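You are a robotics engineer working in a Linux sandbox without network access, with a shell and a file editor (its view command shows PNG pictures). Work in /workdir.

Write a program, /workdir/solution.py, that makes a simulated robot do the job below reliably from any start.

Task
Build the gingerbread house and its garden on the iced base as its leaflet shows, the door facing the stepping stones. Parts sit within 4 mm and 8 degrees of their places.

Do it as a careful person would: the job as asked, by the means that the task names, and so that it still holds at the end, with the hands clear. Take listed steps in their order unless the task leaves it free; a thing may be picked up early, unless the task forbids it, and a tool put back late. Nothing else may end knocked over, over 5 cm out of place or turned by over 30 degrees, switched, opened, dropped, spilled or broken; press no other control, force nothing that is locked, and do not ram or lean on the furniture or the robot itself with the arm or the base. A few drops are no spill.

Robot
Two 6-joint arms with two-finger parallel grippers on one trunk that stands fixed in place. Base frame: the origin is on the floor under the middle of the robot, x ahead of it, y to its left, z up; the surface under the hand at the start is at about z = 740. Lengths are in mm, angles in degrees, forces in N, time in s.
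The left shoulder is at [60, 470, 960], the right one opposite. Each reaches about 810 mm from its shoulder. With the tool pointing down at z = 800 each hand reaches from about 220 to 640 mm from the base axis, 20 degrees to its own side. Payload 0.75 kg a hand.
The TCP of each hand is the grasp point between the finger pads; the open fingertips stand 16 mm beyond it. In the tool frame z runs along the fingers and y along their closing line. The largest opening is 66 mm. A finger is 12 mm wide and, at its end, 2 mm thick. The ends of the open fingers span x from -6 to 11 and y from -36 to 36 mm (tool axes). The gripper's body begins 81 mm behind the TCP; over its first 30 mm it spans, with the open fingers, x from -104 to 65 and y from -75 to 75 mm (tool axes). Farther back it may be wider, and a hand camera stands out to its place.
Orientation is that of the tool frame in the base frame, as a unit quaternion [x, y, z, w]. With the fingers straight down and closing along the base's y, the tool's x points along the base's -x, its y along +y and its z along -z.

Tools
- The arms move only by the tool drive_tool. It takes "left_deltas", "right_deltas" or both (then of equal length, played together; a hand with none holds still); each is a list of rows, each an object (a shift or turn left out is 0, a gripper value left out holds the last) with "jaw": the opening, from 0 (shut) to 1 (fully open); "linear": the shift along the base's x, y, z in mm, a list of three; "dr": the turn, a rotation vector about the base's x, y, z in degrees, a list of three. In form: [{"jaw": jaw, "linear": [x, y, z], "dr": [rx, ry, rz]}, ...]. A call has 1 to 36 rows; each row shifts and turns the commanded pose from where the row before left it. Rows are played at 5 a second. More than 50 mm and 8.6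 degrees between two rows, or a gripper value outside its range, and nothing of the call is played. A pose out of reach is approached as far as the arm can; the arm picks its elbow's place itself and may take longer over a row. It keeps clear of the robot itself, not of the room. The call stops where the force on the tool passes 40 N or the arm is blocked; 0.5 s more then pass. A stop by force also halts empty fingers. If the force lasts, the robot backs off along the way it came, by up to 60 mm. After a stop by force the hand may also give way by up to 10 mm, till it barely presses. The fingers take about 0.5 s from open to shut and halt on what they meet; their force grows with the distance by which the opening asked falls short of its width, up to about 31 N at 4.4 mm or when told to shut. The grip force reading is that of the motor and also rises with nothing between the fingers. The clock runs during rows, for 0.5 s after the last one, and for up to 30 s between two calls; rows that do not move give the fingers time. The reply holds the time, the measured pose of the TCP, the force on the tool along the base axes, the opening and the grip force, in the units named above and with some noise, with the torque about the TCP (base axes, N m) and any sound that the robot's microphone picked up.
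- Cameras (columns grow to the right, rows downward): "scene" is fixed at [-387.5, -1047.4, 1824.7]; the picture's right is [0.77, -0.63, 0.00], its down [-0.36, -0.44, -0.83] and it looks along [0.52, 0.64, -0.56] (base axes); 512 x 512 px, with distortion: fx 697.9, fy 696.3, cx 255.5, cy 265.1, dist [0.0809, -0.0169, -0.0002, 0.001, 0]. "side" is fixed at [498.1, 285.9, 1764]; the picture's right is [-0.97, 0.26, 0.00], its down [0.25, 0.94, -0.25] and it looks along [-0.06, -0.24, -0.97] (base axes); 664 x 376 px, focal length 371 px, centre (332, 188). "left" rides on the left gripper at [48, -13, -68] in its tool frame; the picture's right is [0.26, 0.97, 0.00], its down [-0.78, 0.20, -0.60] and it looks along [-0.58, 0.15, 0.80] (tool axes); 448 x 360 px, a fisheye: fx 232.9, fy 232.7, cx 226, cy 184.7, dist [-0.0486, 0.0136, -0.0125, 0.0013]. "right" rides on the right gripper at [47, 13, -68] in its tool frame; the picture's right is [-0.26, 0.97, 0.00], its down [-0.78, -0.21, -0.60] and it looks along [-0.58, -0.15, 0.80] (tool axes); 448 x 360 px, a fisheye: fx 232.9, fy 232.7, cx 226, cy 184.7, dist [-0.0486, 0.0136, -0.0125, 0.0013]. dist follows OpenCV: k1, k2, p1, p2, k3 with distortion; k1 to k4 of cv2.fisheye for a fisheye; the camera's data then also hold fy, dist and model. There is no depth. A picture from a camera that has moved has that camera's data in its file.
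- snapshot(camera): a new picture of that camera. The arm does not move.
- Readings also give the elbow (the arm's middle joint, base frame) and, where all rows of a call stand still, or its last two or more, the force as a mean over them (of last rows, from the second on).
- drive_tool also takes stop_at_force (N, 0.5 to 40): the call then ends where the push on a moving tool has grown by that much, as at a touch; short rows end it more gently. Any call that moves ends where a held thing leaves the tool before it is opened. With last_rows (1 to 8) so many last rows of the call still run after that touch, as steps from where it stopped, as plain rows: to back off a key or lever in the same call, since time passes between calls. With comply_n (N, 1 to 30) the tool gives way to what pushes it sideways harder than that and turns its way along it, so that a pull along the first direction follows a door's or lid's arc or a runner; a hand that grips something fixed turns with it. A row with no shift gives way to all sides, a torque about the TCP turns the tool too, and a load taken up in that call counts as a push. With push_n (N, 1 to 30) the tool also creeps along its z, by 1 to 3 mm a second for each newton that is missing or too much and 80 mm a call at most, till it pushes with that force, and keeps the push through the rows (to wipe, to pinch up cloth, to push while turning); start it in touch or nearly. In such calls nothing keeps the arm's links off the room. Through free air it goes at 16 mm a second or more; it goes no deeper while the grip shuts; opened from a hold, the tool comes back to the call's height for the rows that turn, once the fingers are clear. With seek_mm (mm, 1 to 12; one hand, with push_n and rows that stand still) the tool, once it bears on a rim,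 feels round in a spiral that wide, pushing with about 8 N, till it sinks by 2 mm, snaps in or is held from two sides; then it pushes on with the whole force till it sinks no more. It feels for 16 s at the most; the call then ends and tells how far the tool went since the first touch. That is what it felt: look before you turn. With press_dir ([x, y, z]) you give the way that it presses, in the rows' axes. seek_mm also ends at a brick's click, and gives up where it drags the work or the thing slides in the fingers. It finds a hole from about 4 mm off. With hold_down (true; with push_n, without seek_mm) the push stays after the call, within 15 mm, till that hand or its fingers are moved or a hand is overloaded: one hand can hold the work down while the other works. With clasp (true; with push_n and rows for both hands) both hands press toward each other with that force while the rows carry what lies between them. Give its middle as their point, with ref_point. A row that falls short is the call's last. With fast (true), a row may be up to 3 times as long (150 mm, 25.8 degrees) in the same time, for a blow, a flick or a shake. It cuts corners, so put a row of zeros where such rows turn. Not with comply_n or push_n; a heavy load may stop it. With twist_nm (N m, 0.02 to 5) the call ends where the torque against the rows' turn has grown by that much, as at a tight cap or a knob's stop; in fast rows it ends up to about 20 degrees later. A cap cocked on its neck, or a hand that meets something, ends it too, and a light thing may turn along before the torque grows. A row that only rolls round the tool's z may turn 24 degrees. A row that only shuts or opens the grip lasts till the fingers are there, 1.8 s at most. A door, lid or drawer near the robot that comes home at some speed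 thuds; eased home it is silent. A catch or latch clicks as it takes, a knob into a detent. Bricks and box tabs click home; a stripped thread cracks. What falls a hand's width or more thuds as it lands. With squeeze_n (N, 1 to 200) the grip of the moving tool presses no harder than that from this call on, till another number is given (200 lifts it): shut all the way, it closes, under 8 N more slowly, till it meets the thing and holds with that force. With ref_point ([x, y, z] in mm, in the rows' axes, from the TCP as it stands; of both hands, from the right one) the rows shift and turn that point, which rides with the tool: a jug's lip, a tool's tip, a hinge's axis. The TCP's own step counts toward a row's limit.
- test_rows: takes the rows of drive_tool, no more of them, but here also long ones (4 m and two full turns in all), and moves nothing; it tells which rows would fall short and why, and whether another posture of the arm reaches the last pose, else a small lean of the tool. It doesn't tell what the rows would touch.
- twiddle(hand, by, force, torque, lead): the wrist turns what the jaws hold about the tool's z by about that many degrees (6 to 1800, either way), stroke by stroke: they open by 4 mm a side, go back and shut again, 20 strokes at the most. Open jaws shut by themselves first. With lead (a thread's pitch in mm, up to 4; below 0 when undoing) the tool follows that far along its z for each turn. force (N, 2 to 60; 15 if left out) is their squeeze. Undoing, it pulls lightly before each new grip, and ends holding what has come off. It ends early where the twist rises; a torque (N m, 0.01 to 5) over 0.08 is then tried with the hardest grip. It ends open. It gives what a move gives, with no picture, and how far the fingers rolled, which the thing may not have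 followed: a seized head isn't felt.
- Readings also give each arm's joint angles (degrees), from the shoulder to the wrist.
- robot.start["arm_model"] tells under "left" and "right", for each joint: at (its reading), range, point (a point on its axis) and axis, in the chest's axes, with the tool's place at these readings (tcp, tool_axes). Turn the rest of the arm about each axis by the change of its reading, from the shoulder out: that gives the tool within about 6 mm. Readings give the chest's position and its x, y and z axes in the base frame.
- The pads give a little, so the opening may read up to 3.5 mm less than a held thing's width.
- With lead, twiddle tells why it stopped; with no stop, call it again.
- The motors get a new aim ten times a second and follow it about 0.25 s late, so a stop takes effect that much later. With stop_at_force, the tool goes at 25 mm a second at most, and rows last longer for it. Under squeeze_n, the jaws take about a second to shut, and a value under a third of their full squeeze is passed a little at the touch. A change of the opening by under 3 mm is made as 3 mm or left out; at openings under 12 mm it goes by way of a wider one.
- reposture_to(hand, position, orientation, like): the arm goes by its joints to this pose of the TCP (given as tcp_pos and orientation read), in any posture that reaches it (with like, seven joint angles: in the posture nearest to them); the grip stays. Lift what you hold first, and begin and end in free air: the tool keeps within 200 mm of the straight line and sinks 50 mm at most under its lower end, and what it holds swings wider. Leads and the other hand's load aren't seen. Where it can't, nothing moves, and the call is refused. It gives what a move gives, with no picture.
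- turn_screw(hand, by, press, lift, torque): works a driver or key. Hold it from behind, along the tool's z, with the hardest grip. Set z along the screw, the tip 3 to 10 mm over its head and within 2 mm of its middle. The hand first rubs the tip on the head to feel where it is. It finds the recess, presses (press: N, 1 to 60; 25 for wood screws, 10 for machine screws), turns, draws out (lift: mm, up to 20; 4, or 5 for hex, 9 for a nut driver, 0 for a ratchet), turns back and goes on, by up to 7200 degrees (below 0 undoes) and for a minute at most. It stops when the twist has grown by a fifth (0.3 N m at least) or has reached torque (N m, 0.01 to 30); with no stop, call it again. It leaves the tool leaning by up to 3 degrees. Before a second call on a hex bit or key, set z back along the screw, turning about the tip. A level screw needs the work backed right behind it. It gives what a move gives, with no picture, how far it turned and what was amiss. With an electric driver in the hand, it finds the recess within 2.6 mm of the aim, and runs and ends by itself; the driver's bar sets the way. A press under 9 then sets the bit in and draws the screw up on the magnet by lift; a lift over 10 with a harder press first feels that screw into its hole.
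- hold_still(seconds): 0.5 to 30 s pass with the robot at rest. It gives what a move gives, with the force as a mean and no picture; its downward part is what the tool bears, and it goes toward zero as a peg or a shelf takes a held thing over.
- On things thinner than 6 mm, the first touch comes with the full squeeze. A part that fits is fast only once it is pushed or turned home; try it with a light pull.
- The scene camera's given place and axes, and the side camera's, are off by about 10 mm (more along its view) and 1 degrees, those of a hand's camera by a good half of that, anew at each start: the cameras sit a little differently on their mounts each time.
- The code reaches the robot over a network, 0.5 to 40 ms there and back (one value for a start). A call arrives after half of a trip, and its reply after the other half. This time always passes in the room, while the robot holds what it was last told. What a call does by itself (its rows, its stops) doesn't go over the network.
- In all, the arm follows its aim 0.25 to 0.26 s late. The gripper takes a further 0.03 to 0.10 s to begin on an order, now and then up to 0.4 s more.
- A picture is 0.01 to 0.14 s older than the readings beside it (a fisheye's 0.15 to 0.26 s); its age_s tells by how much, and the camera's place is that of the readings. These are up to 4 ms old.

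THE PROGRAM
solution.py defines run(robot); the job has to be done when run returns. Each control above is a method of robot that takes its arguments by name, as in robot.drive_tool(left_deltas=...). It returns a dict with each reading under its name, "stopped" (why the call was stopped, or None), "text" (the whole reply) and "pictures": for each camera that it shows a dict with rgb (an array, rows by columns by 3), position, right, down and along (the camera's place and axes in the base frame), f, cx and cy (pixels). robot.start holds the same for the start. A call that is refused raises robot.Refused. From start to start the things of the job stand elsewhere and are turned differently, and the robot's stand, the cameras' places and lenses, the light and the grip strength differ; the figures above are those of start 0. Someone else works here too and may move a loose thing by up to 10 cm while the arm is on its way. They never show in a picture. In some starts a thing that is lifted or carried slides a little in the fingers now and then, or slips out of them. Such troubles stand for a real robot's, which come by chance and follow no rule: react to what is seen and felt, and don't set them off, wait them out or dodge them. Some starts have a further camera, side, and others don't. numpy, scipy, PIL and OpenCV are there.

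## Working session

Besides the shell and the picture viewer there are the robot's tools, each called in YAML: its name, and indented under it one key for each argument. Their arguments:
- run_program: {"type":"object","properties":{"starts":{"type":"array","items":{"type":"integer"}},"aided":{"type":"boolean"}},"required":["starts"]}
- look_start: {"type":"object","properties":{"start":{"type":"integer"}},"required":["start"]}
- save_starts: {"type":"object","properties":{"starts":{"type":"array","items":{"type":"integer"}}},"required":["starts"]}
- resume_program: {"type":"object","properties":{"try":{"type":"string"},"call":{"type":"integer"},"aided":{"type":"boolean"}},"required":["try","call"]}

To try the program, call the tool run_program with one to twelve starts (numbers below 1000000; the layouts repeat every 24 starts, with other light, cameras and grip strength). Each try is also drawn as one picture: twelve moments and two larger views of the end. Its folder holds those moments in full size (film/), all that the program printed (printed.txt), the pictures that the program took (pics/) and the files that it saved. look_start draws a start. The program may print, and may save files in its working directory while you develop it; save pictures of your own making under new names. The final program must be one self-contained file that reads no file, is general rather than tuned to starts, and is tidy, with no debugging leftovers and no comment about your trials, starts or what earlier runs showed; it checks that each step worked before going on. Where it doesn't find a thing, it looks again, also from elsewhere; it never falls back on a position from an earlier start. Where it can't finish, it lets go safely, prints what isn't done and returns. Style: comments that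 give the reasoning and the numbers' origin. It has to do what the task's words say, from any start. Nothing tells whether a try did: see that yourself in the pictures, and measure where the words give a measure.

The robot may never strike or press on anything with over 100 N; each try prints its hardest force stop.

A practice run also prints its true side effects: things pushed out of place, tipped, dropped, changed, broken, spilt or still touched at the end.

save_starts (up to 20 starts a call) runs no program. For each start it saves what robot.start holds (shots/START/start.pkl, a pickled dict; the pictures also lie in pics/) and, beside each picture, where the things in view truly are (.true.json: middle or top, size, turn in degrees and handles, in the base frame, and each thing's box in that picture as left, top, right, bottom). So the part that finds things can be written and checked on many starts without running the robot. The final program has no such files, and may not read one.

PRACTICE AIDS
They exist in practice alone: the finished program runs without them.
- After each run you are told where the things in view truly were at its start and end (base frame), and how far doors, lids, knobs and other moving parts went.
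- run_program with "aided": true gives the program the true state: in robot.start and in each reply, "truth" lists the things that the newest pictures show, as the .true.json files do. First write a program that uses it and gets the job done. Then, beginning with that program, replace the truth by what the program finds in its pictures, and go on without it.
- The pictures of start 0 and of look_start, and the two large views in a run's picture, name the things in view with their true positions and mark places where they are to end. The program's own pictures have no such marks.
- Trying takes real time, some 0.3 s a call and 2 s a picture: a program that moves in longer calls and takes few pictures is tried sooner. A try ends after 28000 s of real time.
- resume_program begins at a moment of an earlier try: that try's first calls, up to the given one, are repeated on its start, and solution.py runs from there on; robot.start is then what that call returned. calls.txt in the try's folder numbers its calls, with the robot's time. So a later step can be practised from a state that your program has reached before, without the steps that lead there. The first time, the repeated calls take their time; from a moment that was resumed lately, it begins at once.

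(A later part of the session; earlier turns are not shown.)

```bash
cd /workdir; cat src/d_edges.py src/e_vision.py
```

```text
# ---------------------------------------------------------------------------------------------
# The edges by which each kind shows in a picture
# ---------------------------------------------------------------------------------------------
# An edge sample is a row of ten numbers: a point, two unit vectors and a bevel. On a solid the
# vectors are the normals of the faces that meet there, and the sample shows where the camera sees
# just one of them. With PAINTED for its bevel it lies on a face: the vectors are that face's
# normal and the way out of the coloured patch.
PAINTED = -1.0


def samples(points, first, second, bevel=0.0):
    points, first, second = (a.reshape(-1, 3) for a in np.broadcast_arrays(points, first, second))
    return np.c_[points, first, second, np.full(len(points), bevel)]


def placed(pose, edges):
    first, second = (edges[:, k:k + 3] @ pose[:3, :3].T for k in (3, 6))
    return np.c_[apply(pose, edges[:, :3]), first, second, edges[:, 9]]


def solid_edges(solid, step=3.5, bevel=0.0):
    if solid.thick:
        loop = np.vstack([solid.outline, solid.outline[:1]])
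        points, normals = (np.insert(a, 1, 0, axis=1) for a in along(loop, step))
        corners, sides = np.insert(solid.outline, 1, 0, axis=1), along(loop, 1e6)[1]
        sides = np.insert(sides, 1, 0, axis=1)
        return np.vstack([row for side in (Y, -Y) for row in (
            samples(points + side * solid.thick / 2, normals, side, bevel),
            samples(corners + side * solid.thick / 5, sides, np.roll(sides, 1, axis=0)))])

    def spun(flat_points, offset=0.0):
        return apply(turn(2, span(0, 345, 15) + offset), np.insert(flat_points, 1, 0, axis=1))

    points, normals = along(solid.half, step)
    sides = np.vstack([[0, -1], along(solid.half, 1e6)[1], [0, 1]])
    rims = solid.half[:, 0] > 2
    return np.vstack([samples(spun(points), spun(normals, -7.5), spun(normals, 7.5)),
                      samples(*(spun(a[rims]) for a in (solid.half, sides[:-1], sides[1:])))])


def opening_edges(corners, height, step):
    """The rim of a slot, hole or stone in a level face whose colour lies outside it."""
    points, normals = along(np.vstack([corners, corners[:1]]), step)
    return samples(np.insert(points, 2, height, axis=1), Z, -np.insert(normals, 2, 0, axis=1), PAINTED)


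def slot_edges(x, y, length, width, height):
    corners = np.array([(1, -1), (1, 1), (-1, 1), (-1, -1)]) * [length / 2, width / 2] + [x, y]
    return opening_edges(corners, height, 4.0 if max(length, width) < 60 else 7.0)


def hole_edges(x, y, radius, height):
    corners = apply(turn(2, span(0, 324, 36)), X * radius / np.cos(np.radians(18)))[:, :2]
    return opening_edges(corners + [x, y], height, 1e6)


def top_edges(solid, step):
    edges = solid_edges(solid, step)
    return edges[edges[:, 2] > solid.half[:, 1].max() - 0.1]


def roof_edges():
    """The plate, the meringue, and four rows of six arcs of icing that bulge toward the eave."""
    plate, _, knob = SOLIDS['roof']
    row, arc, phase = grid(span(-27.8, 20.2, 16), 18.33 * span(-2.5, 2.5, 1),
                           (-0.35, -0.12, 0.12, 0.35))
    points = np.c_[row + 9.6 * np.cos(np.pi * phase), arc + 18.33 * phase, 0 * row + 8.8]
    out = unit(np.c_[0 * row + 18.33, 9.6 * np.pi * np.sin(np.pi * phase), 0 * row])
    icing = np.vstack([samples(points + 1.3 * side * out, Z, side * out, PAINTED)
                       for side in (1, -1)] + [placed(shift(*KNOB), solid_edges(knob, 4.4))])
    return {'ginger': placed(shift(*plate.at), solid_edges(plate, 7, 0.6)),
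            'sugar': icing[knob.distance(icing[:, :3] + 0.5 * icing[:, 3:6]) > -0.2]}


def lollipop_edges(colour):
    edges = solid_edges(SOLIDS['lollipop'][0])
    return {colour: edges[edges[:, 2] > 1 - BALL_RADIUS], 'paper': edges[edges[:, 2] < -BALL_RADIUS - 1]}


def on_both_faces(points, out, relief):
    points, out = (np.insert(a, 1, 0, axis=1) for a in (points, out))
    return np.vstack([samples(points + relief * side, side, out, PAINTED) for side in (Y, -Y)])


def dot_edges(height=62.0, radius=5.5, relief=3.7):
    """The round sweet on a gable, whose colour tells the two gables apart."""
    out = apply(turn(2, span(0, 345, 15)), X)[:, :2]
    return on_both_faces(radius * out + [0, height], out, relief)


def icing_edges(lines, half=1.0, relief=3.5, step=7.0):
    """Lines of icing, 2 mm wide, on a plate; each stands for its mirror image too."""
    points, out = map(np.vstack, zip(*(along(np.array(line, float), step) for line in lines)))
    points, out = (np.vstack([a, (a * [-1, 1])[points[:, 0] > 0]]) for a in (points, out))
    return np.vstack([on_both_faces(points + half * side * out, side * out, relief)
                      for side in (1, -1)])


def window(x, z, half):
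    """The bars of a window, each in two halves; those left of the part's middle are left out."""
    rows = [[(x + k * half, z + j * half) for k in (-1, 0, 1) if x + k * half >= 0]
            for j in (-1, 0, 1)]
    return rows + list(zip(*rows))


def leaflet_edges():
    """The card's foot and the lower half of its two sides."""
    face, slant = unit(np.array([-270.0, 0, 125])), unit(np.array([125.0, 0, 270]))
    sides = [samples(span(5, 150, 10)[:, None] * slant - 125 * X + 210 * out, face, out, PAINTED)
             for out in (Y, -Y)]
    return np.vstack([samples(span(-200, 200, 20)[:, None] * Y - 125 * X + Z, face, -slant, PAINTED),
                      *sides])


RACK_TOP, RACK_SLOTS = 16.0, span(-123, 123, 41)
EDGES = {kind: {colour: solid_edges(SOLIDS[kind][0], step, 0.6)} for kind, colour, step in (
    ('wall', 'ginger', 5), ('window gable', 'ginger', 5),
    ('footed tree', 'green', 3.5), ('pointed tree', 'green', 3.5), ('fence', 'cocoa', 3.5),
    ('stem', 'cream', 2.5), ('cap', 'red', 2.5))}
EAVES = [(35, 53.9), (0, 82.9)]
EDGES['door gable'] = {
    'ginger': np.array([edge for edge in EDGES['window gable']['ginger'] if norm(edge[:3]) > 14]),
    'red': dot_edges(),
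    'sugar': icing_edges([EAVES, [(16, 3), (16, 28), (13.6, 37.4), (7.8, 43.5), (0, 46)]])}
EDGES['window gable'].update(green=dot_edges(), sugar=icing_edges([EAVES] + window(0, 28, 12)))
EDGES['wall']['sugar'] = icing_edges(window(16, 35, 9))
EDGES['fence']['sugar'] = icing_edges([[(0, 15.8), (22, 15.8)]], 1.1, 3.1, 4.0)
EDGES['leaflet'] = {'sugar': leaflet_edges()}
EDGES['lollipop'], HELD_LOLLIPOP = lollipop_edges('orange'), lollipop_edges('glaze')
EDGES['roof'] = roof_edges()
EDGES['candy stick'] = {'red': np.vstack([   # bands of 10 mm, red and white by turns
    solid_edges(Solid([(4.5, z - 5), (4.5, z + 5)])) for z in span(-50, 50, 20)])}
EDGES['base'] = {'white': np.vstack([top_edges(SOLIDS['base'][1], 12)]
                                    + [slot_edges(*slot, BASE_TOP) for slot in SLOTS]
                                    + [hole_edges(*hole, BASE_TOP) for hole in HOLES + STONES])}
EDGES['rack'] = {'wood': np.vstack([top_edges(SOLIDS['rack'][0], 14)] + [
    slot_edges(x, 0, 8.2, 186, RACK_TOP) for x in RACK_SLOTS])}
# The block is nearly of the table's colour; its holes and the sweets on it make it stand out.
EDGES['block'] = {
    'wood': np.vstack([solid_edges(SOLIDS['block'][0], 9)] + [
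        hole_edges(-18, y, radius, 20) for y, radius in ((69, 2.8), (23, 2.8), (-23, 4.4))]),
    'red': np.vstack([placed(shift(27.5, 0, 24.5) @ turn(0, 90), EDGES['candy stick']['red']),
                      placed(shift(-18, -68, 20), EDGES['cap']['red'])])}


# ---------------------------------------------------------------------------------------------
# Pictures
# ---------------------------------------------------------------------------------------------

# A colour is a list of limits (a, b, l, c): each asks that a ln(R/G) + b ln(G/B) + l ln(G/level)
# + c be positive, and is met in full at 0.5. `level` is the green of the table in that picture.
COLOURS = {
    'white': [(0, -1.3, 1.3, 0.2)],
    'sugar': [(-3, -3, 1, 1.0)],
    'wood': [(-3, -3, 0.6, 1.7), (0, 6, 0, -0.6), (5, 0, 0, 0.3), (0, 0, 1.5, 1.5)],
    'ginger': [(9, -5, 0, -1.1), (7, 0, 0, -1.8), (-2, 2, 0, 1.0)],
    'green': [(-4, 1, 0, -0.7)],
    'cocoa': [(7, -4.5, -1, -0.75), (0, 0, -2, -0.3), (6, 0, 0, -0.5)],
    'orange': [(4, 2.5, 1.2, -2.9), (-2, 3, 0, 0.3)],
    'red': [(3, -3, 0, -0.75)],
    'cream': [(-5, -2, 0.3, 1.25), (0, 10, 0, -0.35), (8, 0, 0, 0.8), (0, 0, 2, 1.6)],
}
COLOURS.update(paper=COLOURS['sugar'], glaze=COLOURS['orange'])
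# Small pale or glossy things take on the tint of what is near: grey by the fingers, tan by the
# table. Any change of colour counts as their edge.
FICKLE = ('cream', 'paper', 'glaze')


class View:
    """One picture of a hand camera, with the camera's pose (x right, y down, z along)."""
    FIELD = 57.0   # degrees off the axis at which the fisheye's round picture ends

    def __init__(self, picture, pose, hands):
        self.rgb, self.pose, self.hands = np.float32(picture['rgb']), pose, hands
        self.focal = np.array([picture['f'], picture['fy']])
        self.middle = np.array([picture['cx'], picture['cy']])
        self.lens = [*picture['dist'][3::-1], 1.0]
        self.balance = np.ones(3, np.float32)
        self.maps = {}

    @property
    def eye(self):
        return self.pose[:3, 3]

    def project(self, points):
        local = (points - self.eye) @ self.pose[:3, :3]
        sideways = norm(local[..., :2]) + 1e-9
        angle = np.minimum(np.arctan2(sideways, local[..., 2]), 1.3)
        scale = angle * np.polyval(self.lens, angle ** 2) / sideways
        return local[..., :2] * scale[..., None] * self.focal + self.middle

    def frames(self, points):
        """Which points fall within the picture, a few pixels from its border."""
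        pixels = self.project(points)
        return ((angle_between(points - self.eye, self.pose[:3, 2]) < self.FIELD)
                & (pixels > 4).all(-1) & (pixels < np.array(self.rgb.shape[1::-1]) - 5).all(-1))

    def shows(self, points, things=()):
        return self.frames(points) & in_sight(self.eye, points, self.hands, things)

    def tints(self):
        """ln(R/G), ln(G/B) and ln(G/level) for each pixel; the 6 keeps dark grain quiet."""
        logs = np.log(cv2.GaussianBlur(self.rgb, (0, 0), 0.6) * self.balance + 6)
        red, green, blue = np.moveaxis(logs, -1, 0)
        wooden = (green - blue > 0.25) & (red - green > 0.15) & (red - green < 0.5)
        level = np.percentile(green[wooden], 60) if wooden.mean() > 0.01 else np.log(110)
        return np.dstack([red - green, green - blue, green - level])

    def likeness(self, colour):
        """How much each pixel looks like that colour, from 0 to 1."""
        if 'tints' not in self.maps:
            self.maps['tints'] = self.tints()
        if colour not in self.maps:
            limits = np.float32(COLOURS[colour])
            worst = (self.maps['tints'] @ limits[:, :3].T + limits[:, 3]).min(-1)
            self.maps[colour] = np.clip(worst + 0.5, 0, 1)
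        return self.maps[colour]

    def slope(self, colour, blur):
        """The gradient of the blurred likeness, scaled to 1 across a clean edge.

        For a FICKLE colour any change counts: this gives its gradient's xx, 2 xy and yy.
        """
        image = np.log(self.rgb + 20) if colour in FICKLE else self.likeness(colour)
        smooth = cv2.GaussianBlur(image, (0, 0), blur)
        x, y = (cv2.Sobel(smooth, -1, k, 1 - k, ksize=1, scale=1.25 * np.hypot(blur, 1))
                for k in (1, 0))
        if colour not in FICKLE:
            return cv2.merge([x, y])
        products = cv2.merge([(x * x).sum(-1), 2 * (x * y).sum(-1), (y * y).sum(-1)])
        size = np.sqrt(products[..., :1] + products[..., 2:]) + 1e-6
        return products / size / (size + 0.4)


def in_sight(eye, points, balls, things):
    """Which points the eye sees past the balls (the arms) and the things."""
    reach = norm(eye - points)
    way = (eye - points) / reach[:, None]
    centres = balls[:, :3] - eye
    depth = np.clip(-way @ centres.T, 0, reach[:, None])
    miss = (centres ** 2).sum(1) + depth * (depth + 2 * way @ centres.T)
    free = (miss > (balls[:, 3] + 1) ** 2).all(1)
    steps = np.r_[span(1.5, 30, 1.5), span(34, 150, 4)]   # finer than the thinnest plate
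    for thing in things:
        nearest, size = np.clip(((thing.centre - points) * way).sum(1), 0, reach), norm(thing.size)
        rays = np.flatnonzero(free & (norm(points + nearest[:, None] * way - thing.centre) < size))
        if len(rays):
            gone = np.minimum(np.maximum(nearest[rays, None] - size, 0) + steps, reach[rays, None])
            marched = points[rays, None] + way[rays, None] * gone[..., None]
            free[rays] = (thing.distance(marched, 0.5) > -0.3).all(1)
    return free


def sample(image, pixels):
    pixels = np.float32(pixels)
    return cv2.remap(image, pixels[..., 0], pixels[..., 1], cv2.INTER_LINEAR,
                     borderMode=cv2.BORDER_REPLICATE)


def showing(edges, eye):
    """The edge samples that face an eye: their points, the ways out across them, their courses."""
    points, first, second, bevel = np.split(edges, (3, 6, 9), axis=1)
    sight = unit(eye - points)
    a, b = (first * sight).sum(1, keepdims=True), (second * sight).sum(1, keepdims=True)
    out = unit(np.sign(a) * (a * second - b * first))
    keep = np.where(bevel == PAINTED, a > 0.3, a * b < 0)[:, 0]
    cut = np.minimum(*((normal * out).sum(1, keepdims=True) for normal in (first, second)))
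    points = points - np.maximum(bevel, 0) * cut * out
    return points[keep], out[keep], unit(np.cross(out, sight))[keep]


class Trace:
    """Where one colour's edges of a thing should lie in one view, and how they move with it."""

    def __init__(self, view, colour, edges, thing, pivot, others):
        self.view, self.colour = view, colour
        points, out, course = showing(edges, apply(inverse(thing.pose), view.eye))
        points = apply(thing.pose, points)
        out, course = out @ thing.pose[:3, :3].T, course @ thing.pose[:3, :3].T
        seen = view.shows(points + 0.8 * out, [thing, *others])
        points, out, course = points[seen], out[seen], course[seen]
        self.points, self.pixels = points, view.project(points)
        self.course = unit(view.project(points + 0.1 * course) - self.pixels)
        self.out = self.course[:, ::-1] * [1, -1]
        self.out *= np.sign(((view.project(points + 0.1 * out) - self.pixels) * self.out).sum(1)
                            )[:, None]
        axes = pivot[:3, :3].T[:, None]
        levers = np.radians(np.cross(axes, points - pivot[:3, 3]))
        moves = np.concatenate([axes + 0 * points, levers])
        self.motion = (view.project(points + 0.1 * moves) - self.pixels) / 0.1   # (6, n, 2)

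    def agreement(self, steps, slope):
        """For each small step of the thing, the colour's summed fall across the edges."""
        pixels = self.pixels + np.tensordot(steps, self.motion, 1)
        x, y = np.float32(self.out.T)
        weights = np.c_[x * x, x * y, y * y] if self.colour in FICKLE else -np.c_[x, y]
        return (sample(slope, pixels) * weights).sum((1, 2))

    def offsets(self, reach):
        """Pixels outward to the likeliest edge on each sample's normal, and how sure each is."""
        ticks = span(-reach - 2, reach + 2, 0.5)
        line = self.pixels[:, None] + ticks[:, None] * self.out[:, None]
        rgb = sum(sample(self.view.rgb, line + k * self.course[:, None]) for k in (-1, 0, 1)) / 3
        like = sample(self.view.likeness(self.colour), line)
        contrast = norm(rgb[:, 3:] - rgb[:, :-3])   # over 1.5 px, about the lens's blur
        contrast = (contrast[:, 1:] + contrast[:, :-1])[:, 2:-2] / 2
        inner, outer = like[:, :-8] / 2 + like[:, 1:-7] / 2, like[:, 8:] / 2 + like[:, 7:-1] / 2
        # The colour should end here; a mere change of shade within it counts for less.
        fitting = np.clip(0.25 * inner + 1.5 * (inner - outer), 0.6 * (self.colour in FICKLE), 1)
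        best = np.clip((np.sqrt(contrast) * fitting).argmax(1), 1, contrast.shape[1] - 2)
        rows = np.arange(len(best))
        for _ in range(2):   # the colours choose the edge, the contrast's peak places it
            best = np.clip(best - 1 + np.argmax([contrast[rows, best + k] for k in (-1, 0, 1)], 0),
                           1, contrast.shape[1] - 2)
        before, peak, after = (contrast[rows, best + k] for k in (-1, 0, 1))
        fraction = 0.5 * (before - after) / np.minimum(before - 2 * peak + after, -1e-6)
        sure = fitting[rows, best] * np.clip(peak / 20 - 0.25, 0, 1) * (np.abs(fraction) <= 0.5)
        return ticks[4:-4][best] + 0.5 * np.clip(fraction, -0.5, 0.5), sure


class Fit:
    """A thing's pose, fitted to pictures from a guess.

    `spread` tells how far off the guess may be, as six deviations along and about the axes of
    `pivot`. The result has `pose`, `count` (edge samples in sight), `match` (the share of them
    that lie on a fitting edge), `weakest` (that share in the colour that does worst) and
    `information` (what the pictures tell of the six values).
    """

    def __init__(self, kind, guess, views, spread, others=(), pivot=None, edges=None):
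        self.thing, self.guess, self.views, self.others = Thing(kind, guess), guess, views, others
        self.pivot, self.edges = guess if pivot is None else pivot, edges or EDGES[kind]
        self.spread, self.step = np.array(spread, float), np.zeros(6)
        self.information = np.zeros((6, 6))
        self.search()
        for reach in (3.0, 2.0, 1.5):
            self.refine(reach)
        self.thing.pose = self.pose

    @property
    def pose(self):
        return self.pivot @ nudge(self.step) @ inverse(self.pivot) @ self.guess

    @property
    def doubt(self):
        return np.sqrt(np.diag(np.linalg.inv(self.information + np.diag(self.spread ** -2))))

    def traces(self):
        self.thing.pose = self.pose
        pivot = self.pivot @ shift(*self.step[:3])
        traces = [Trace(view, colour, edges, self.thing, pivot, self.others)
                  for view in self.views for colour, edges in self.edges.items()]
        return [trace for trace in traces if len(trace.pixels)]

    def search(self):
        """Try many steps, then ever closer ones around the best, on ever sharper pictures."""
        random = np.random.default_rng(0)
        for blur, shares in ((3.0, (1.0, 0.45, 0.25)), (1.2, (0.2, 0.1, 0.05))):
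            traces, best = self.traces(), np.zeros((1, 6))
            count = sum(len(trace.pixels) for trace in traces)
            if not count:
                return
            slopes = [trace.view.slope(trace.colour, blur) for trace in traces]
            for share in shares:
                size = 1200 if share == 1 else 300
                steps = np.vstack([best, best[random.integers(len(best), size=size)]
                                   + random.normal(size=(size, 6)) * self.spread * share])
                score = sum(t.agreement(steps, slope) for t, slope in zip(traces, slopes)) / count
                score -= 0.003 * (((self.step + steps) / self.spread) ** 2).sum(1)
                best = steps[np.argsort(-score)[:12]]
            self.step = self.step + best[0]

    def refine(self, reach):
        traces = self.traces()
        colours = np.array([trace.colour for trace in traces for _ in trace.pixels])
        self.count, self.match, self.weakest = len(colours), 0.0, 0.0
        if self.count < 8:
            return
        offsets, sure = np.hstack([trace.offsets(reach) for trace in traces])
        rates = np.hstack([(trace.motion * trace.out).sum(-1) for trace in traces]).T
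        prior, change = np.diag(self.spread ** -2), np.zeros(6)
        for _ in range(6):
            # Errors of neighbouring samples go together, so each counts as if good to 0.6 px.
            weights = sure / (1 + ((offsets - rates @ change) / (0.35 * reach)) ** 2) / 0.6 ** 2
            self.information = rates.T @ (rates * weights[:, None])
            change = np.linalg.solve(self.information + prior,
                                     rates.T @ (weights * offsets) - prior @ self.step)
        self.step = self.step + change
        hits = np.minimum(2 * sure, 1) * (np.abs(offsets - rates @ change) < 1.0)
        self.match = hits.mean()
        self.weakest = min(hits[colours == colour].sum() / max((colours == colour).sum(), 20)
                           for colour in self.edges)


def mosaic(views, colours, ground, others=()):
    """The likeness to each colour at a level grid of points, from the views that show it best."""
    coarse = ground[::4, ::4]
    total, maps = 1e-12, np.zeros((len(colours), *ground.shape[:2]), np.float32)
    for view in views:
        # Near and steep views show the most, and smear upright things the least.
        weight = ((view.eye[2] - coarse[..., 2]) * 250 / norm(coarse - view.eye) ** 2) ** 8
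        weight *= view.shows(coarse.reshape(-1, 3), others).reshape(weight.shape)
        weight, pixels = (cv2.warpAffine(np.float32(a), np.eye(2, 3) * 4, ground.shape[1::-1],
                                         borderMode=cv2.BORDER_REPLICATE)
                          for a in (weight, view.project(coarse)))
        total = total + weight
        maps += weight * [sample(view.likeness(colour), pixels) for colour in colours]
    return maps / total


def sweep(kind, rest, views, others=(), count=3, allowed=None):
    """Likely poses, best first, for a thing that lies as in pose `rest`, anywhere on the table.

    The views are laid onto the level of its edges and matched with those edges at every yaw.
    `allowed` tells for a grid of points where the thing's middle may be.
    """
    thing = Thing(kind, rest)
    size, rest = norm(thing.size), moved(rest, thing.centre * [-1, -1, 0])
    cell = 3.0 if size > 90 else 2.0 if size > 60 else 1.6
    marks, is_round = {}, SOLIDS[kind][0].thick is None and abs(rest[2, 2]) > 0.99
    for colour, edges in EDGES[kind].items():
        if is_round:   # of its rims only the widest stands out from above
            edges = edges[norm(edges[:, :2]) > 0.8 * thing.size[0]]
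        points, out, _ = showing(edges, apply(inverse(rest), rest[:3, 3] + [30, 20, 3000]))
        if len(points):
            marks[colour] = apply(rest, points), out @ rest[:3, :3].T
    level = np.median(np.vstack([points for points, _ in marks.values()])[:, 2])
    ground = np.stack(np.broadcast_arrays(span(150, 850, cell), span(-560, 540, cell)[:, None],
                                          level), -1)
    maps = [cv2.GaussianBlur(image, (0, 0), 0.8) for image in mosaic(views, marks, ground, others)]
    half = int(size / cell) + 6
    best, best_yaw = np.zeros(ground.shape[:2], np.float32), np.zeros(ground.shape[:2])
    for yaw in [0] if is_round else np.linspace(0, 360, int(2.6 * size / cell), endpoint=False):
        score = 0.0
        for image, (points, out) in zip(maps, marks.values()):
            stencil = np.zeros((2 * half + 1,) * 2, np.float32)
            for cells, weight in ((-1, 1.0), (1, -0.5), (3, -0.5)):
                spots = np.int32(np.round(apply(turn(2, yaw), points / cell + cells * out))) + half
                np.add.at(stencil, (spots[:, 1], spots[:, 0]), weight / len(spots) / len(marks))
            score = score + cv2.filter2D(image, -1, stencil)
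        best_yaw[score > best], best = yaw, np.maximum(best, score)
    if allowed:
        best *= allowed(ground)
    poses = []
    while len(poses) < count and best.max() > 0.04:
        row, column = np.unravel_index(best.argmax(), best.shape)
        poses.append(flat(*ground[row, column, :2], best_yaw[row, column], 0) @ rest)
        cv2.circle(best, (int(column), int(row)), int(min(size / 2, 30) / cell) + 2, 0, -1)
    return poses


def agreements(kind, poses, views, blur):
    """For poses that are turned much alike: how many edge samples the views bear out."""
    scores, middle = np.zeros(len(poses)), poses[len(poses) // 2]
    for view in views:
        for colour in set(EDGES[kind]) - set(FICKLE):
            points, out, _ = showing(EDGES[kind][colour], apply(inverse(middle), view.eye))
            spots = apply(poses, points)
            seen = view.frames(spots)
            if seen.any():
                pixels = view.project(spots)
                out = unit(view.project(apply(poses, points + 0.1 * out)) - pixels)
                scores -= (seen * (sample(view.slope(colour, blur), pixels) * out).sum(-1)).sum(1)
    return scores
```

```bash
cd /workdir; cat src/f_arm.py src/g_bench.py
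```

```text
# ---------------------------------------------------------------------------------------------
# One arm
# ---------------------------------------------------------------------------------------------

# Plates need a firm hold, or they turn between the pads. Sweets crack under the full squeeze, and
# soft ones keep a dent from 7 N on, which a light squeeze passes a little at the touch.
SQUEEZE = {**dict.fromkeys(PLATES, 25.0),
           'roof': 7.0, 'candy stick': 7.0, 'lollipop': 6.0, 'stem': 4.0, 'cap': 4.0}


class Arm(Chain):
    """Drives the true tool pose: the joint readings plus `zero`, which calibration finds."""
    # Measured against the readings: a joint sticks till its order leads it by so many degrees.
    STICK = np.array([0.15, 0.9, 0.35, 0.15, 0.19, 0.14])

    def __init__(self, robot, name):
        super().__init__(name)
        self.robot, self.name = robot, name
        self.zero, self.trim, self.stick = np.zeros(6), np.zeros(6), self.STICK
        self.load, self.hold = None, None   # the thing in the hand, and its pose in the tool frame
        self.grasp, self.width = None, 0.0   # the tool's pose on it as meant, and its width there
        self.claim = None   # postures that the other arm has to keep out of
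        self.read(robot.start)
        picture = robot.start['pictures'][name]
        camera = shift(*picture['position'])
        camera[:3, :3] = Rotation.from_matrix(
            np.transpose([picture[axis] for axis in ('right', 'down', 'along')])).as_matrix()
        self.mount = self.given_mount = inverse(self.pose) @ camera
        self.home = shift(300, -300 * self.sign, 1000) @ aim(35 * self.sign)
        self.order = self.pose   # the pose that the robot is commanded to

    def read(self, reply):
        """The joint angles come rounded to 0.1 degrees; the tool's reading sharpens them."""
        q = np.delete(reply[f'{self.name}_joint angles'], 2)
        tool = shift(*reply[f'{self.name}_tcp_pos'])
        tool[:3, :3] = Rotation.from_quat(reply[f'{self.name}_orientation']).as_matrix()
        self.reading = q + np.linalg.lstsq(
            np.vstack([np.eye(6), self.jacobian(q)]),
            np.r_[np.zeros(6), difference(self.forward(q), tool)], rcond=None)[0]
        self.gap = reply[f'{self.name}_finger_gap']
        if self.load:
            self.load.pose = self.pose @ self.hold

    @property
    def q(self):
        return self.reading + self.zero

    @property
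    def pose(self):
        return self.forward(self.q)

    def balls(self, q=None, gap=None, loaded=True):
        """The hand, the forearm and the load as balls in the room, for one or many postures."""
        frames = self.links(self.q if q is None else q)
        hand = hand_balls(self.gap if gap is None else gap)
        if self.load and loaded:
            hand = np.vstack([hand, carried(self.hold, PART_BALLS[self.load.kind])])
        return np.concatenate([carried(frames[-1], hand), carried(frames[2], FOREARM_BALLS)], -2)

    def reserved(self):
        """The balls where the arm is, and where it has said that it is about to go."""
        postures = self.q if self.claim is None else np.vstack([self.q, self.claim])
        return self.balls(postures).reshape(-1, 4)

    def holds(self, width):
        """Whether the fingers stand on something that wide. The pads give by some millimetres."""
        return 0.6 * width - 2 < self.gap < width + 2.5

    def check_load(self):
        if self.load and not self.holds(self.width):
            self.load.lost, self.load = True, None
            raise Trouble(f'the {self.name} hand has lost its load')

    def anchor(self):
        """Command the arm, in absolute terms, to where it stands.

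        Rows are relative, and the robot drops without a word what it cannot do of them: near a
        limit, near itself, after a stop. All later rows would then be off by as much.
        """
        q = np.clip(self.solve(self.pose), JOINT_LOW, JOINT_HIGH)
        order = self.order_for(q)
        with contextlib.suppress(self.robot.Refused):   # the other hand may be too near
            self.read(self.robot.reposture_to(
                hand=self.name, position=order[:3, 3].tolist(),
                orientation=Rotation.from_matrix(order[:3, :3]).as_quat().tolist(),
                like=np.insert(q - self.zero, 2, 0).tolist()))
            self.order = order

    def play(self, orders, gap=None, lag=35.0, **options):
        """Send poses (as the robot reads them) as rows. The tool may trail them by `lag`."""
        rows, poses = [], [self.order]
        for order in orders:
            step = difference(poses[-1], order)
            count = int(max(norm(step[:3]) / 49, norm(step[3:]) / 8.5)) + 1
            row = {'linear': (step[:3] / count).tolist(), 'dr': (step[3:] / count).tolist()}
            rows += [row if gap is None else {**row, 'jaw': min(gap / OPEN, 1.0)}] * count
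            poses += [moved(order, -step * k / count) for k in reversed(range(count))]
        for first in range(0, len(rows), 36):
            reply = self.robot.drive_tool(**{f'{self.name}_deltas': rows[first:first + 36]},
                                          **options)
            self.read(reply)
            self.order = poses[min(first + 36, len(rows))]
            behind = apart(self.order, self.forward(self.reading)) > lag
            if reply['stopped'] or behind:
                self.order = self.forward(self.reading)
                self.anchor()
            self.check_load()
            if reply['stopped'] or behind:
                raise Trouble(f'the {self.name} arm did not get there: {reply["stopped"] or "it lags"}')

    def order_for(self, q, lead=0.0):
        """The order that holds the joints at q, where shoulder and elbow sag under the arm."""
        frames = self.links(q)
        levers = [norm(frames[-1][..., :2, 3] + 3 * frames[4][..., :2, 3]
                       - 4 * frames[k][..., :2, 3]) / 4 for k in (1, 2)]
        sag = np.multiply.outer(levers[0], [0, -0.002, 0, 0, 0, 0])
        sag += np.multiply.outer(levers[1], [0, 0, -0.0014, 0, 0, 0])
        return self.forward(q - self.zero + sag + self.trim + lead)

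    def follow(self, path, gap=None, free=True):
        """Go through joint postures, one a row, leading each joint by its friction.

        In free air, what a joint misses by tells its sag and its friction at this place.
        """
        ways = np.transpose([courses(steps) for steps in np.diff([self.q, *path], axis=0).T])
        orders = list(self.order_for(path, self.stick * ways))
        # The last row takes the lead off again, or the joints would creep on.
        self.play(orders + [orders[-1], self.order_for(path[-1])], gap)
        if free and apart(self.forward(path[-1]), self.pose) < 9:   # else something held it back
            miss = 0.25 * np.clip(path[-1] - self.q, -0.6, 0.6)
            self.trim += miss
            self.stick = np.clip(self.stick + miss * ways[-1], 0.5 * self.STICK, 2 * self.STICK)

    def straight(self, pose, pace):
        """Postures along the straight line to a pose, `pace` mm a row and slower at its end."""
        step = difference(self.pose, pose)
        rows = max(norm(step[:3]) / pace, norm(step[3:]) / min(pace, 7.0))
        return self.solve(np.array([moved(self.pose, step * share) for share in eased(rows)]))

    def glide(self, pose, pace=10.0, free=True):
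        self.follow(self.straight(pose, pace), free=free)

    def settle(self, pose, within):
        """Try again, a few times at most. Each try scatters by 0.7 mm sideways and 1 mm in height."""
        for _ in range(3):
            if norm(difference(self.pose, pose) * [1, 1, 0.6, 1, 1, 1]) > within:
                self.follow(self.solve(pose)[None])

    def grip(self, gap, squeeze=18.0):
        self.play([self.order], gap, squeeze_n=squeeze)


def courses(steps):
    """For each of a joint's steps: the way it is going, or 0 where it hardly goes anywhere."""
    runs = np.r_[0, np.cumsum(np.diff(np.sign(steps)) != 0)]
    return np.clip(np.bincount(runs, steps)[runs] / 0.05, -1, 1)


def eased(rows):
    """Shares of a way that takes `rows` rows at full speed, with a soft start and a softer end."""
    speeds = np.r_[0.4, 0.75, np.ones(int(max(np.ceil(rows - 2.4), 0))), 0.7, 0.4, 0.15]
    speeds = speeds if rows > 1.2 else np.array([0.5, 0.5, 0.2])
    return np.cumsum(speeds) / speeds.sum()


# ---------------------------------------------------------------------------------------------
# The bench: what stands where, and how the arms get about without touching it
# ---------------------------------------------------------------------------------------------

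def ball_gaps(a, b):
    """The least gap between each cloud of balls in a and the one cloud b."""
    squares = (a[..., None, :3] ** 2).sum(-1) + (b[:, :3] ** 2).sum(-1) - 2 * a[..., :3] @ b[:, :3].T
    return (np.sqrt(np.maximum(squares, 0)) - a[..., 3:] - b[:, 3]).min((-1, -2))


def gap_to(balls, things):
    """The least gap between each cloud of balls and these things, as far as it is under 30 mm."""
    points, gaps = balls[..., :3], np.full(balls.shape[:-2], 30.0)
    low, high = points.reshape(-1, 3).min(0) - 70, points.reshape(-1, 3).max(0) + 70
    for thing in things:
        if norm(thing.centre - np.clip(thing.centre, low, high)) < norm(thing.size):
            gaps = np.minimum(gaps, (thing.distance(points) - balls[..., 3]).min(-1))
    return gaps


def from_side(way, weight=0.06):
    """A wish for Bench.post: to be seen from that direction."""
    return lambda ways, _: weight * angle_between(ways, way)


def across(pose, rise=0.7, weight=0.12):
    """A wish for Bench.post: to see a plate, or what a hand holds, from either of its faces."""
    sides = unit(np.outer([1, -1], pose[:3, 1]) + rise * Z)
    return lambda ways, _: weight * angle_between(ways[:, None], sides).min(1)


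class Bench:
    ROOMY = 22.0   # the gap kept on free moves: the arm strays up to 10 mm from its path
    ALOOF = 34.0   # the gap kept from the other arm: nearer, the robot cuts moves short

    def __init__(self, robot):
        self.robot = robot
        self.arms = [Arm(robot, name) for name in ('left', 'right')]
        self.things = []
        self.base = self.rack = None
        # Till the table is surveyed: keep over the tallest part, and short of a leaning leaflet.
        self.floor, self.far_end = TABLE + 115, 650.0
        self.left_end, self.right_end = np.inf, -np.inf   # of the room for the kit
        self.setbacks, self.random = 0, np.random.default_rng(0)
        self.balance = {arm: np.ones(3, np.float32) for arm in self.arms}

    def other(self, arm):
        return self.arms[arm is self.arms[0]]

    def whim(self, shape=None):
        """A chance cost that grows with each setback, so that a failed plan is not made again."""
        return 1.5 * self.setbacks * self.random.random(shape)

    def standing(self, *but):
        """The things that are in no hand."""
        loads = [arm.load for arm in self.arms]
        return [thing for thing in self.things if thing not in but and thing not in loads]

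    def clearance(self, balls, things):
        """The least gap between each cloud of balls and the room with these things in it."""
        x, y, z = np.moveaxis(balls[..., :3], -1, 0)
        gaps = np.minimum(z - self.floor, np.maximum(x - 170, z - 835))   # the robot's platform
        gaps = np.minimum(gaps, np.hypot(x - 20, y) - 60)                 # its post
        shoulders = np.stack([x - 60, np.abs(y) - 470, np.maximum(z - 980, 0)], -1)
        gaps = np.minimum(gaps, norm(shoulders) - 100)                    # and its shoulders
        gaps = np.minimum(gaps, 0.9 * (self.far_end - x) + 0.42 * (z - TABLE))
        # To the left of the rack stands someone else's work, up to 80 mm high.
        beside = np.maximum(self.left_end - y, 310 - x)
        gaps = np.minimum(gaps, np.maximum(beside, z - TABLE - 80))
        return np.minimum((gaps - balls[..., 3]).min(-1), gap_to(balls, things))

    def room_for(self, arm, q, gap=None, mind_other=True):
        """The gap that an arm would have in each posture, from the room and the other arm."""
        balls = arm.balls(q, gap)
        gaps = self.clearance(balls, self.standing())
        if not mind_other:
            return gaps
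        return np.minimum(gaps, ball_gaps(balls, self.other(arm).reserved()) * self.ROOMY / self.ALOOF)

    def detours(self, arm, goal, tight):
        """Lists of postures through which a way may lead, the plainest first.

        A tight end is best left, or come to, from above or along the fingers.
        """
        def off(pose, up, back):
            return [arm.solve(arm.lifted(pose @ shift(z=-back), up))] if up or back else []

        def length(ends):
            return sum(sum(end) or 300 * (gap < self.ROOMY - 3) for end, gap in zip(ends, tight))

        ends = [(0, 0), (50, 0), (0, 50), (110, 0), (50, 70)]
        for first, last in sorted(itertools.product(ends, ends), key=length):
            yield off(arm.pose, *first) + off(goal, *last)
        random = np.random.default_rng(0)
        for spread in np.linspace(0, 1, 24):
            first, last = (off(pose, random.uniform(10, 90), random.uniform(0, 70))[0]
                           for pose in (arm.pose, goal))
            middle = (first + last) / 2 + random.normal(size=6) * 25 * spread
            middle[:3] += (arm.solve(arm.home) - middle)[:3] * random.uniform(0.3, 1)
            yield [first, np.clip(middle, JOINT_LOW, JOINT_HIGH), last]

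    def way(self, arm, goal, gap, roomy):
        """Joint postures, one a row, that lead to the goal pose clear of everything, or None.

        Near its ends, where it is slow, a way may be as tight as those ends are.
        """
        start, end = arm.q, arm.solve(goal)
        width = max(arm.gap, gap or 0)
        tight = self.room_for(arm, np.array([start, end]), width) - 2.5
        for corners in self.detours(arm, goal, tight) if self.room_for(arm, end, gap) > 0 else []:
            corners = np.array([start, *corners, end])
            fine = np.vstack([np.linspace(a, b, int(np.abs(b - a).max() / 2) + 2)[:-1]
                              for a, b in zip(corners[:-1], corners[1:])] + [end])
            poses = arm.forward(fine)
            shifts = norm(np.diff(poses[:, :3, 3], axis=0))
            turns = np.degrees(norm(np.diff(poses[:, :3, :3], axis=0).reshape(-1, 9)) / np.sqrt(2))
            gone = np.r_[0, np.cumsum(np.maximum(shifts, 2 * turns))]
            leeway = 0.25 * np.maximum(np.array([gone, gone[-1] - gone]) - 45, 0)
            needed = np.minimum(roomy, (tight[:, None] + leeway).min(0))
            if all((self.room_for(arm, fine[k::5], width) >= needed[k::5]).all()
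                   for k in (0, 2, 4) if k < len(fine)):
                pace = np.interp(needed[1:], (6, self.ROOMY), (0.3, 1))
                rows = np.max([shifts / 44, turns / 7.6, np.abs(np.diff(fine, axis=0)).max(1) / 10],
                              axis=0)
                rows = np.r_[0, np.cumsum(rows / pace + 1e-6)]
                at = eased(rows[-1]) * rows[-1]
                return np.transpose([np.interp(at, rows, joint) for joint in fine.T])
        return None

    def travel(self, arm, goal, gap=None, shoo=True, must=True):
        """A free move. The other arm goes home first if it is in the way and may be shooed."""
        other = self.other(arm)
        crowded = shoo and ball_gaps(arm.balls(arm.solve(goal), gap), other.balls()) < self.ALOOF
        path = None if crowded else self.way(arm, goal, gap, self.ROOMY)
        if path is None and shoo:
            with contextlib.suppress(Trouble):
                self.send_home(other)
            path = self.way(arm, goal, gap, self.ROOMY)
        if path is None and must:
            path = self.way(arm, goal, gap, self.ROOMY / 2)
        if path is None and must and goal is not arm.home:
            self.send_home(arm)
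            path = self.way(arm, goal, gap, self.ROOMY / 2)
        if path is not None:
            arm.trim *= 0.6   # what was learnt at one spot holds only in part at the next
            arm.anchor()
            arm.follow(path, gap)
        elif must:
            raise Trouble(f'no free way for the {arm.name} arm')
        return path is not None

    def send_home(self, arm):
        if norm(difference(arm.pose, arm.home)) > 25:
            self.travel(arm, arm.home, shoo=False)

    def snap(self, arm):
        """A picture from where the arm stands. The still row first brings fresh readings."""
        arm.play([arm.order])
        picture = self.robot.snapshot(camera=arm.name)['pictures'][arm.name]
        hands = np.vstack([arm.balls(loaded=False)[:2 * len(FINGER)],
                           self.other(arm).balls(loaded=False)])
        view = View(picture, arm.pose @ arm.mount, hands)
        view.balance = self.balance[arm]
        return view

    def look(self, *args, **options):
        return self.snap(self.post(*args, **options))

    def post(self, spots, arms=None, distances=(170, 220, 280), wish=from_side(Z), but=(), shoo=True):
        """Send an empty hand to the best place from which its camera sees these points.

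        `wish` adds a cost, in seconds of travel, for each way to the eye and its posture.
        """
        spots = np.reshape(spots, (-1, 3))
        distance, slope, bearing, roll = grid(distances, (5, 20, 35, 50, 65, 80), span(0, 330, 30),
                                              span(0, 330, 30))
        # The fingers fill the picture's lower half, so the middle goes 16 degrees above its axis.
        cameras = (shift(*spots.mean(0)) @ turn(2, bearing) @ turn(1, slope) @ shift(z=distance)
                   @ turn(0, 180) @ turn(2, roll) @ turn(0, -16))
        offers = []
        for arm in arms or [arm for arm in self.arms if not arm.load]:
            poses = cameras @ inverse(arm.mount)
            index = np.flatnonzero(arm.slack(poses) > 5)
            q = arm.solve(poses[index])
            costs = np.abs(q - arm.q).max(1) / 45 + (distance[index] - distances[0]) / 25
            costs += wish(unit(cameras[index, :3, 3] - spots.mean(0)), q) + self.whim(len(q))
            offers += [(cost, i, self.arms.index(arm), poses[i], False)
                       for cost, i in zip(costs, index)]
        # Each offer is weighed roughly, then with what hides the points, then tried.
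        heapq.heapify(offers)
        things, sight, tries = [t for t in self.things if t not in but], {}, 0
        while offers and tries < 10:
            cost, i, side, pose, weighed = heapq.heappop(offers)
            arm = self.arms[side]
            q, blockers = arm.solve(pose), self.other(arm).balls(loaded=False)
            if not weighed:
                if (side, i // 12) not in sight:
                    sight[side, i // 12] = in_sight(cameras[i, :3, 3], spots, blockers, things).mean()
                if sight[side, i // 12] > 0.15 and self.room_for(arm, q, OPEN, not shoo) > self.ROOMY:
                    crowded = ball_gaps(arm.balls(q, OPEN), blockers) < self.ALOOF
                    cost += 8 * (1 - sight[side, i // 12]) + 3 * crowded
                    heapq.heappush(offers, (cost, i, side, pose, True))
                continue
            with contextlib.suppress(Trouble):
                if self.travel(arm, pose, OPEN, shoo, must=tries > 3):
                    return arm
            tries += 1
        raise Trouble('no place to look from')
```

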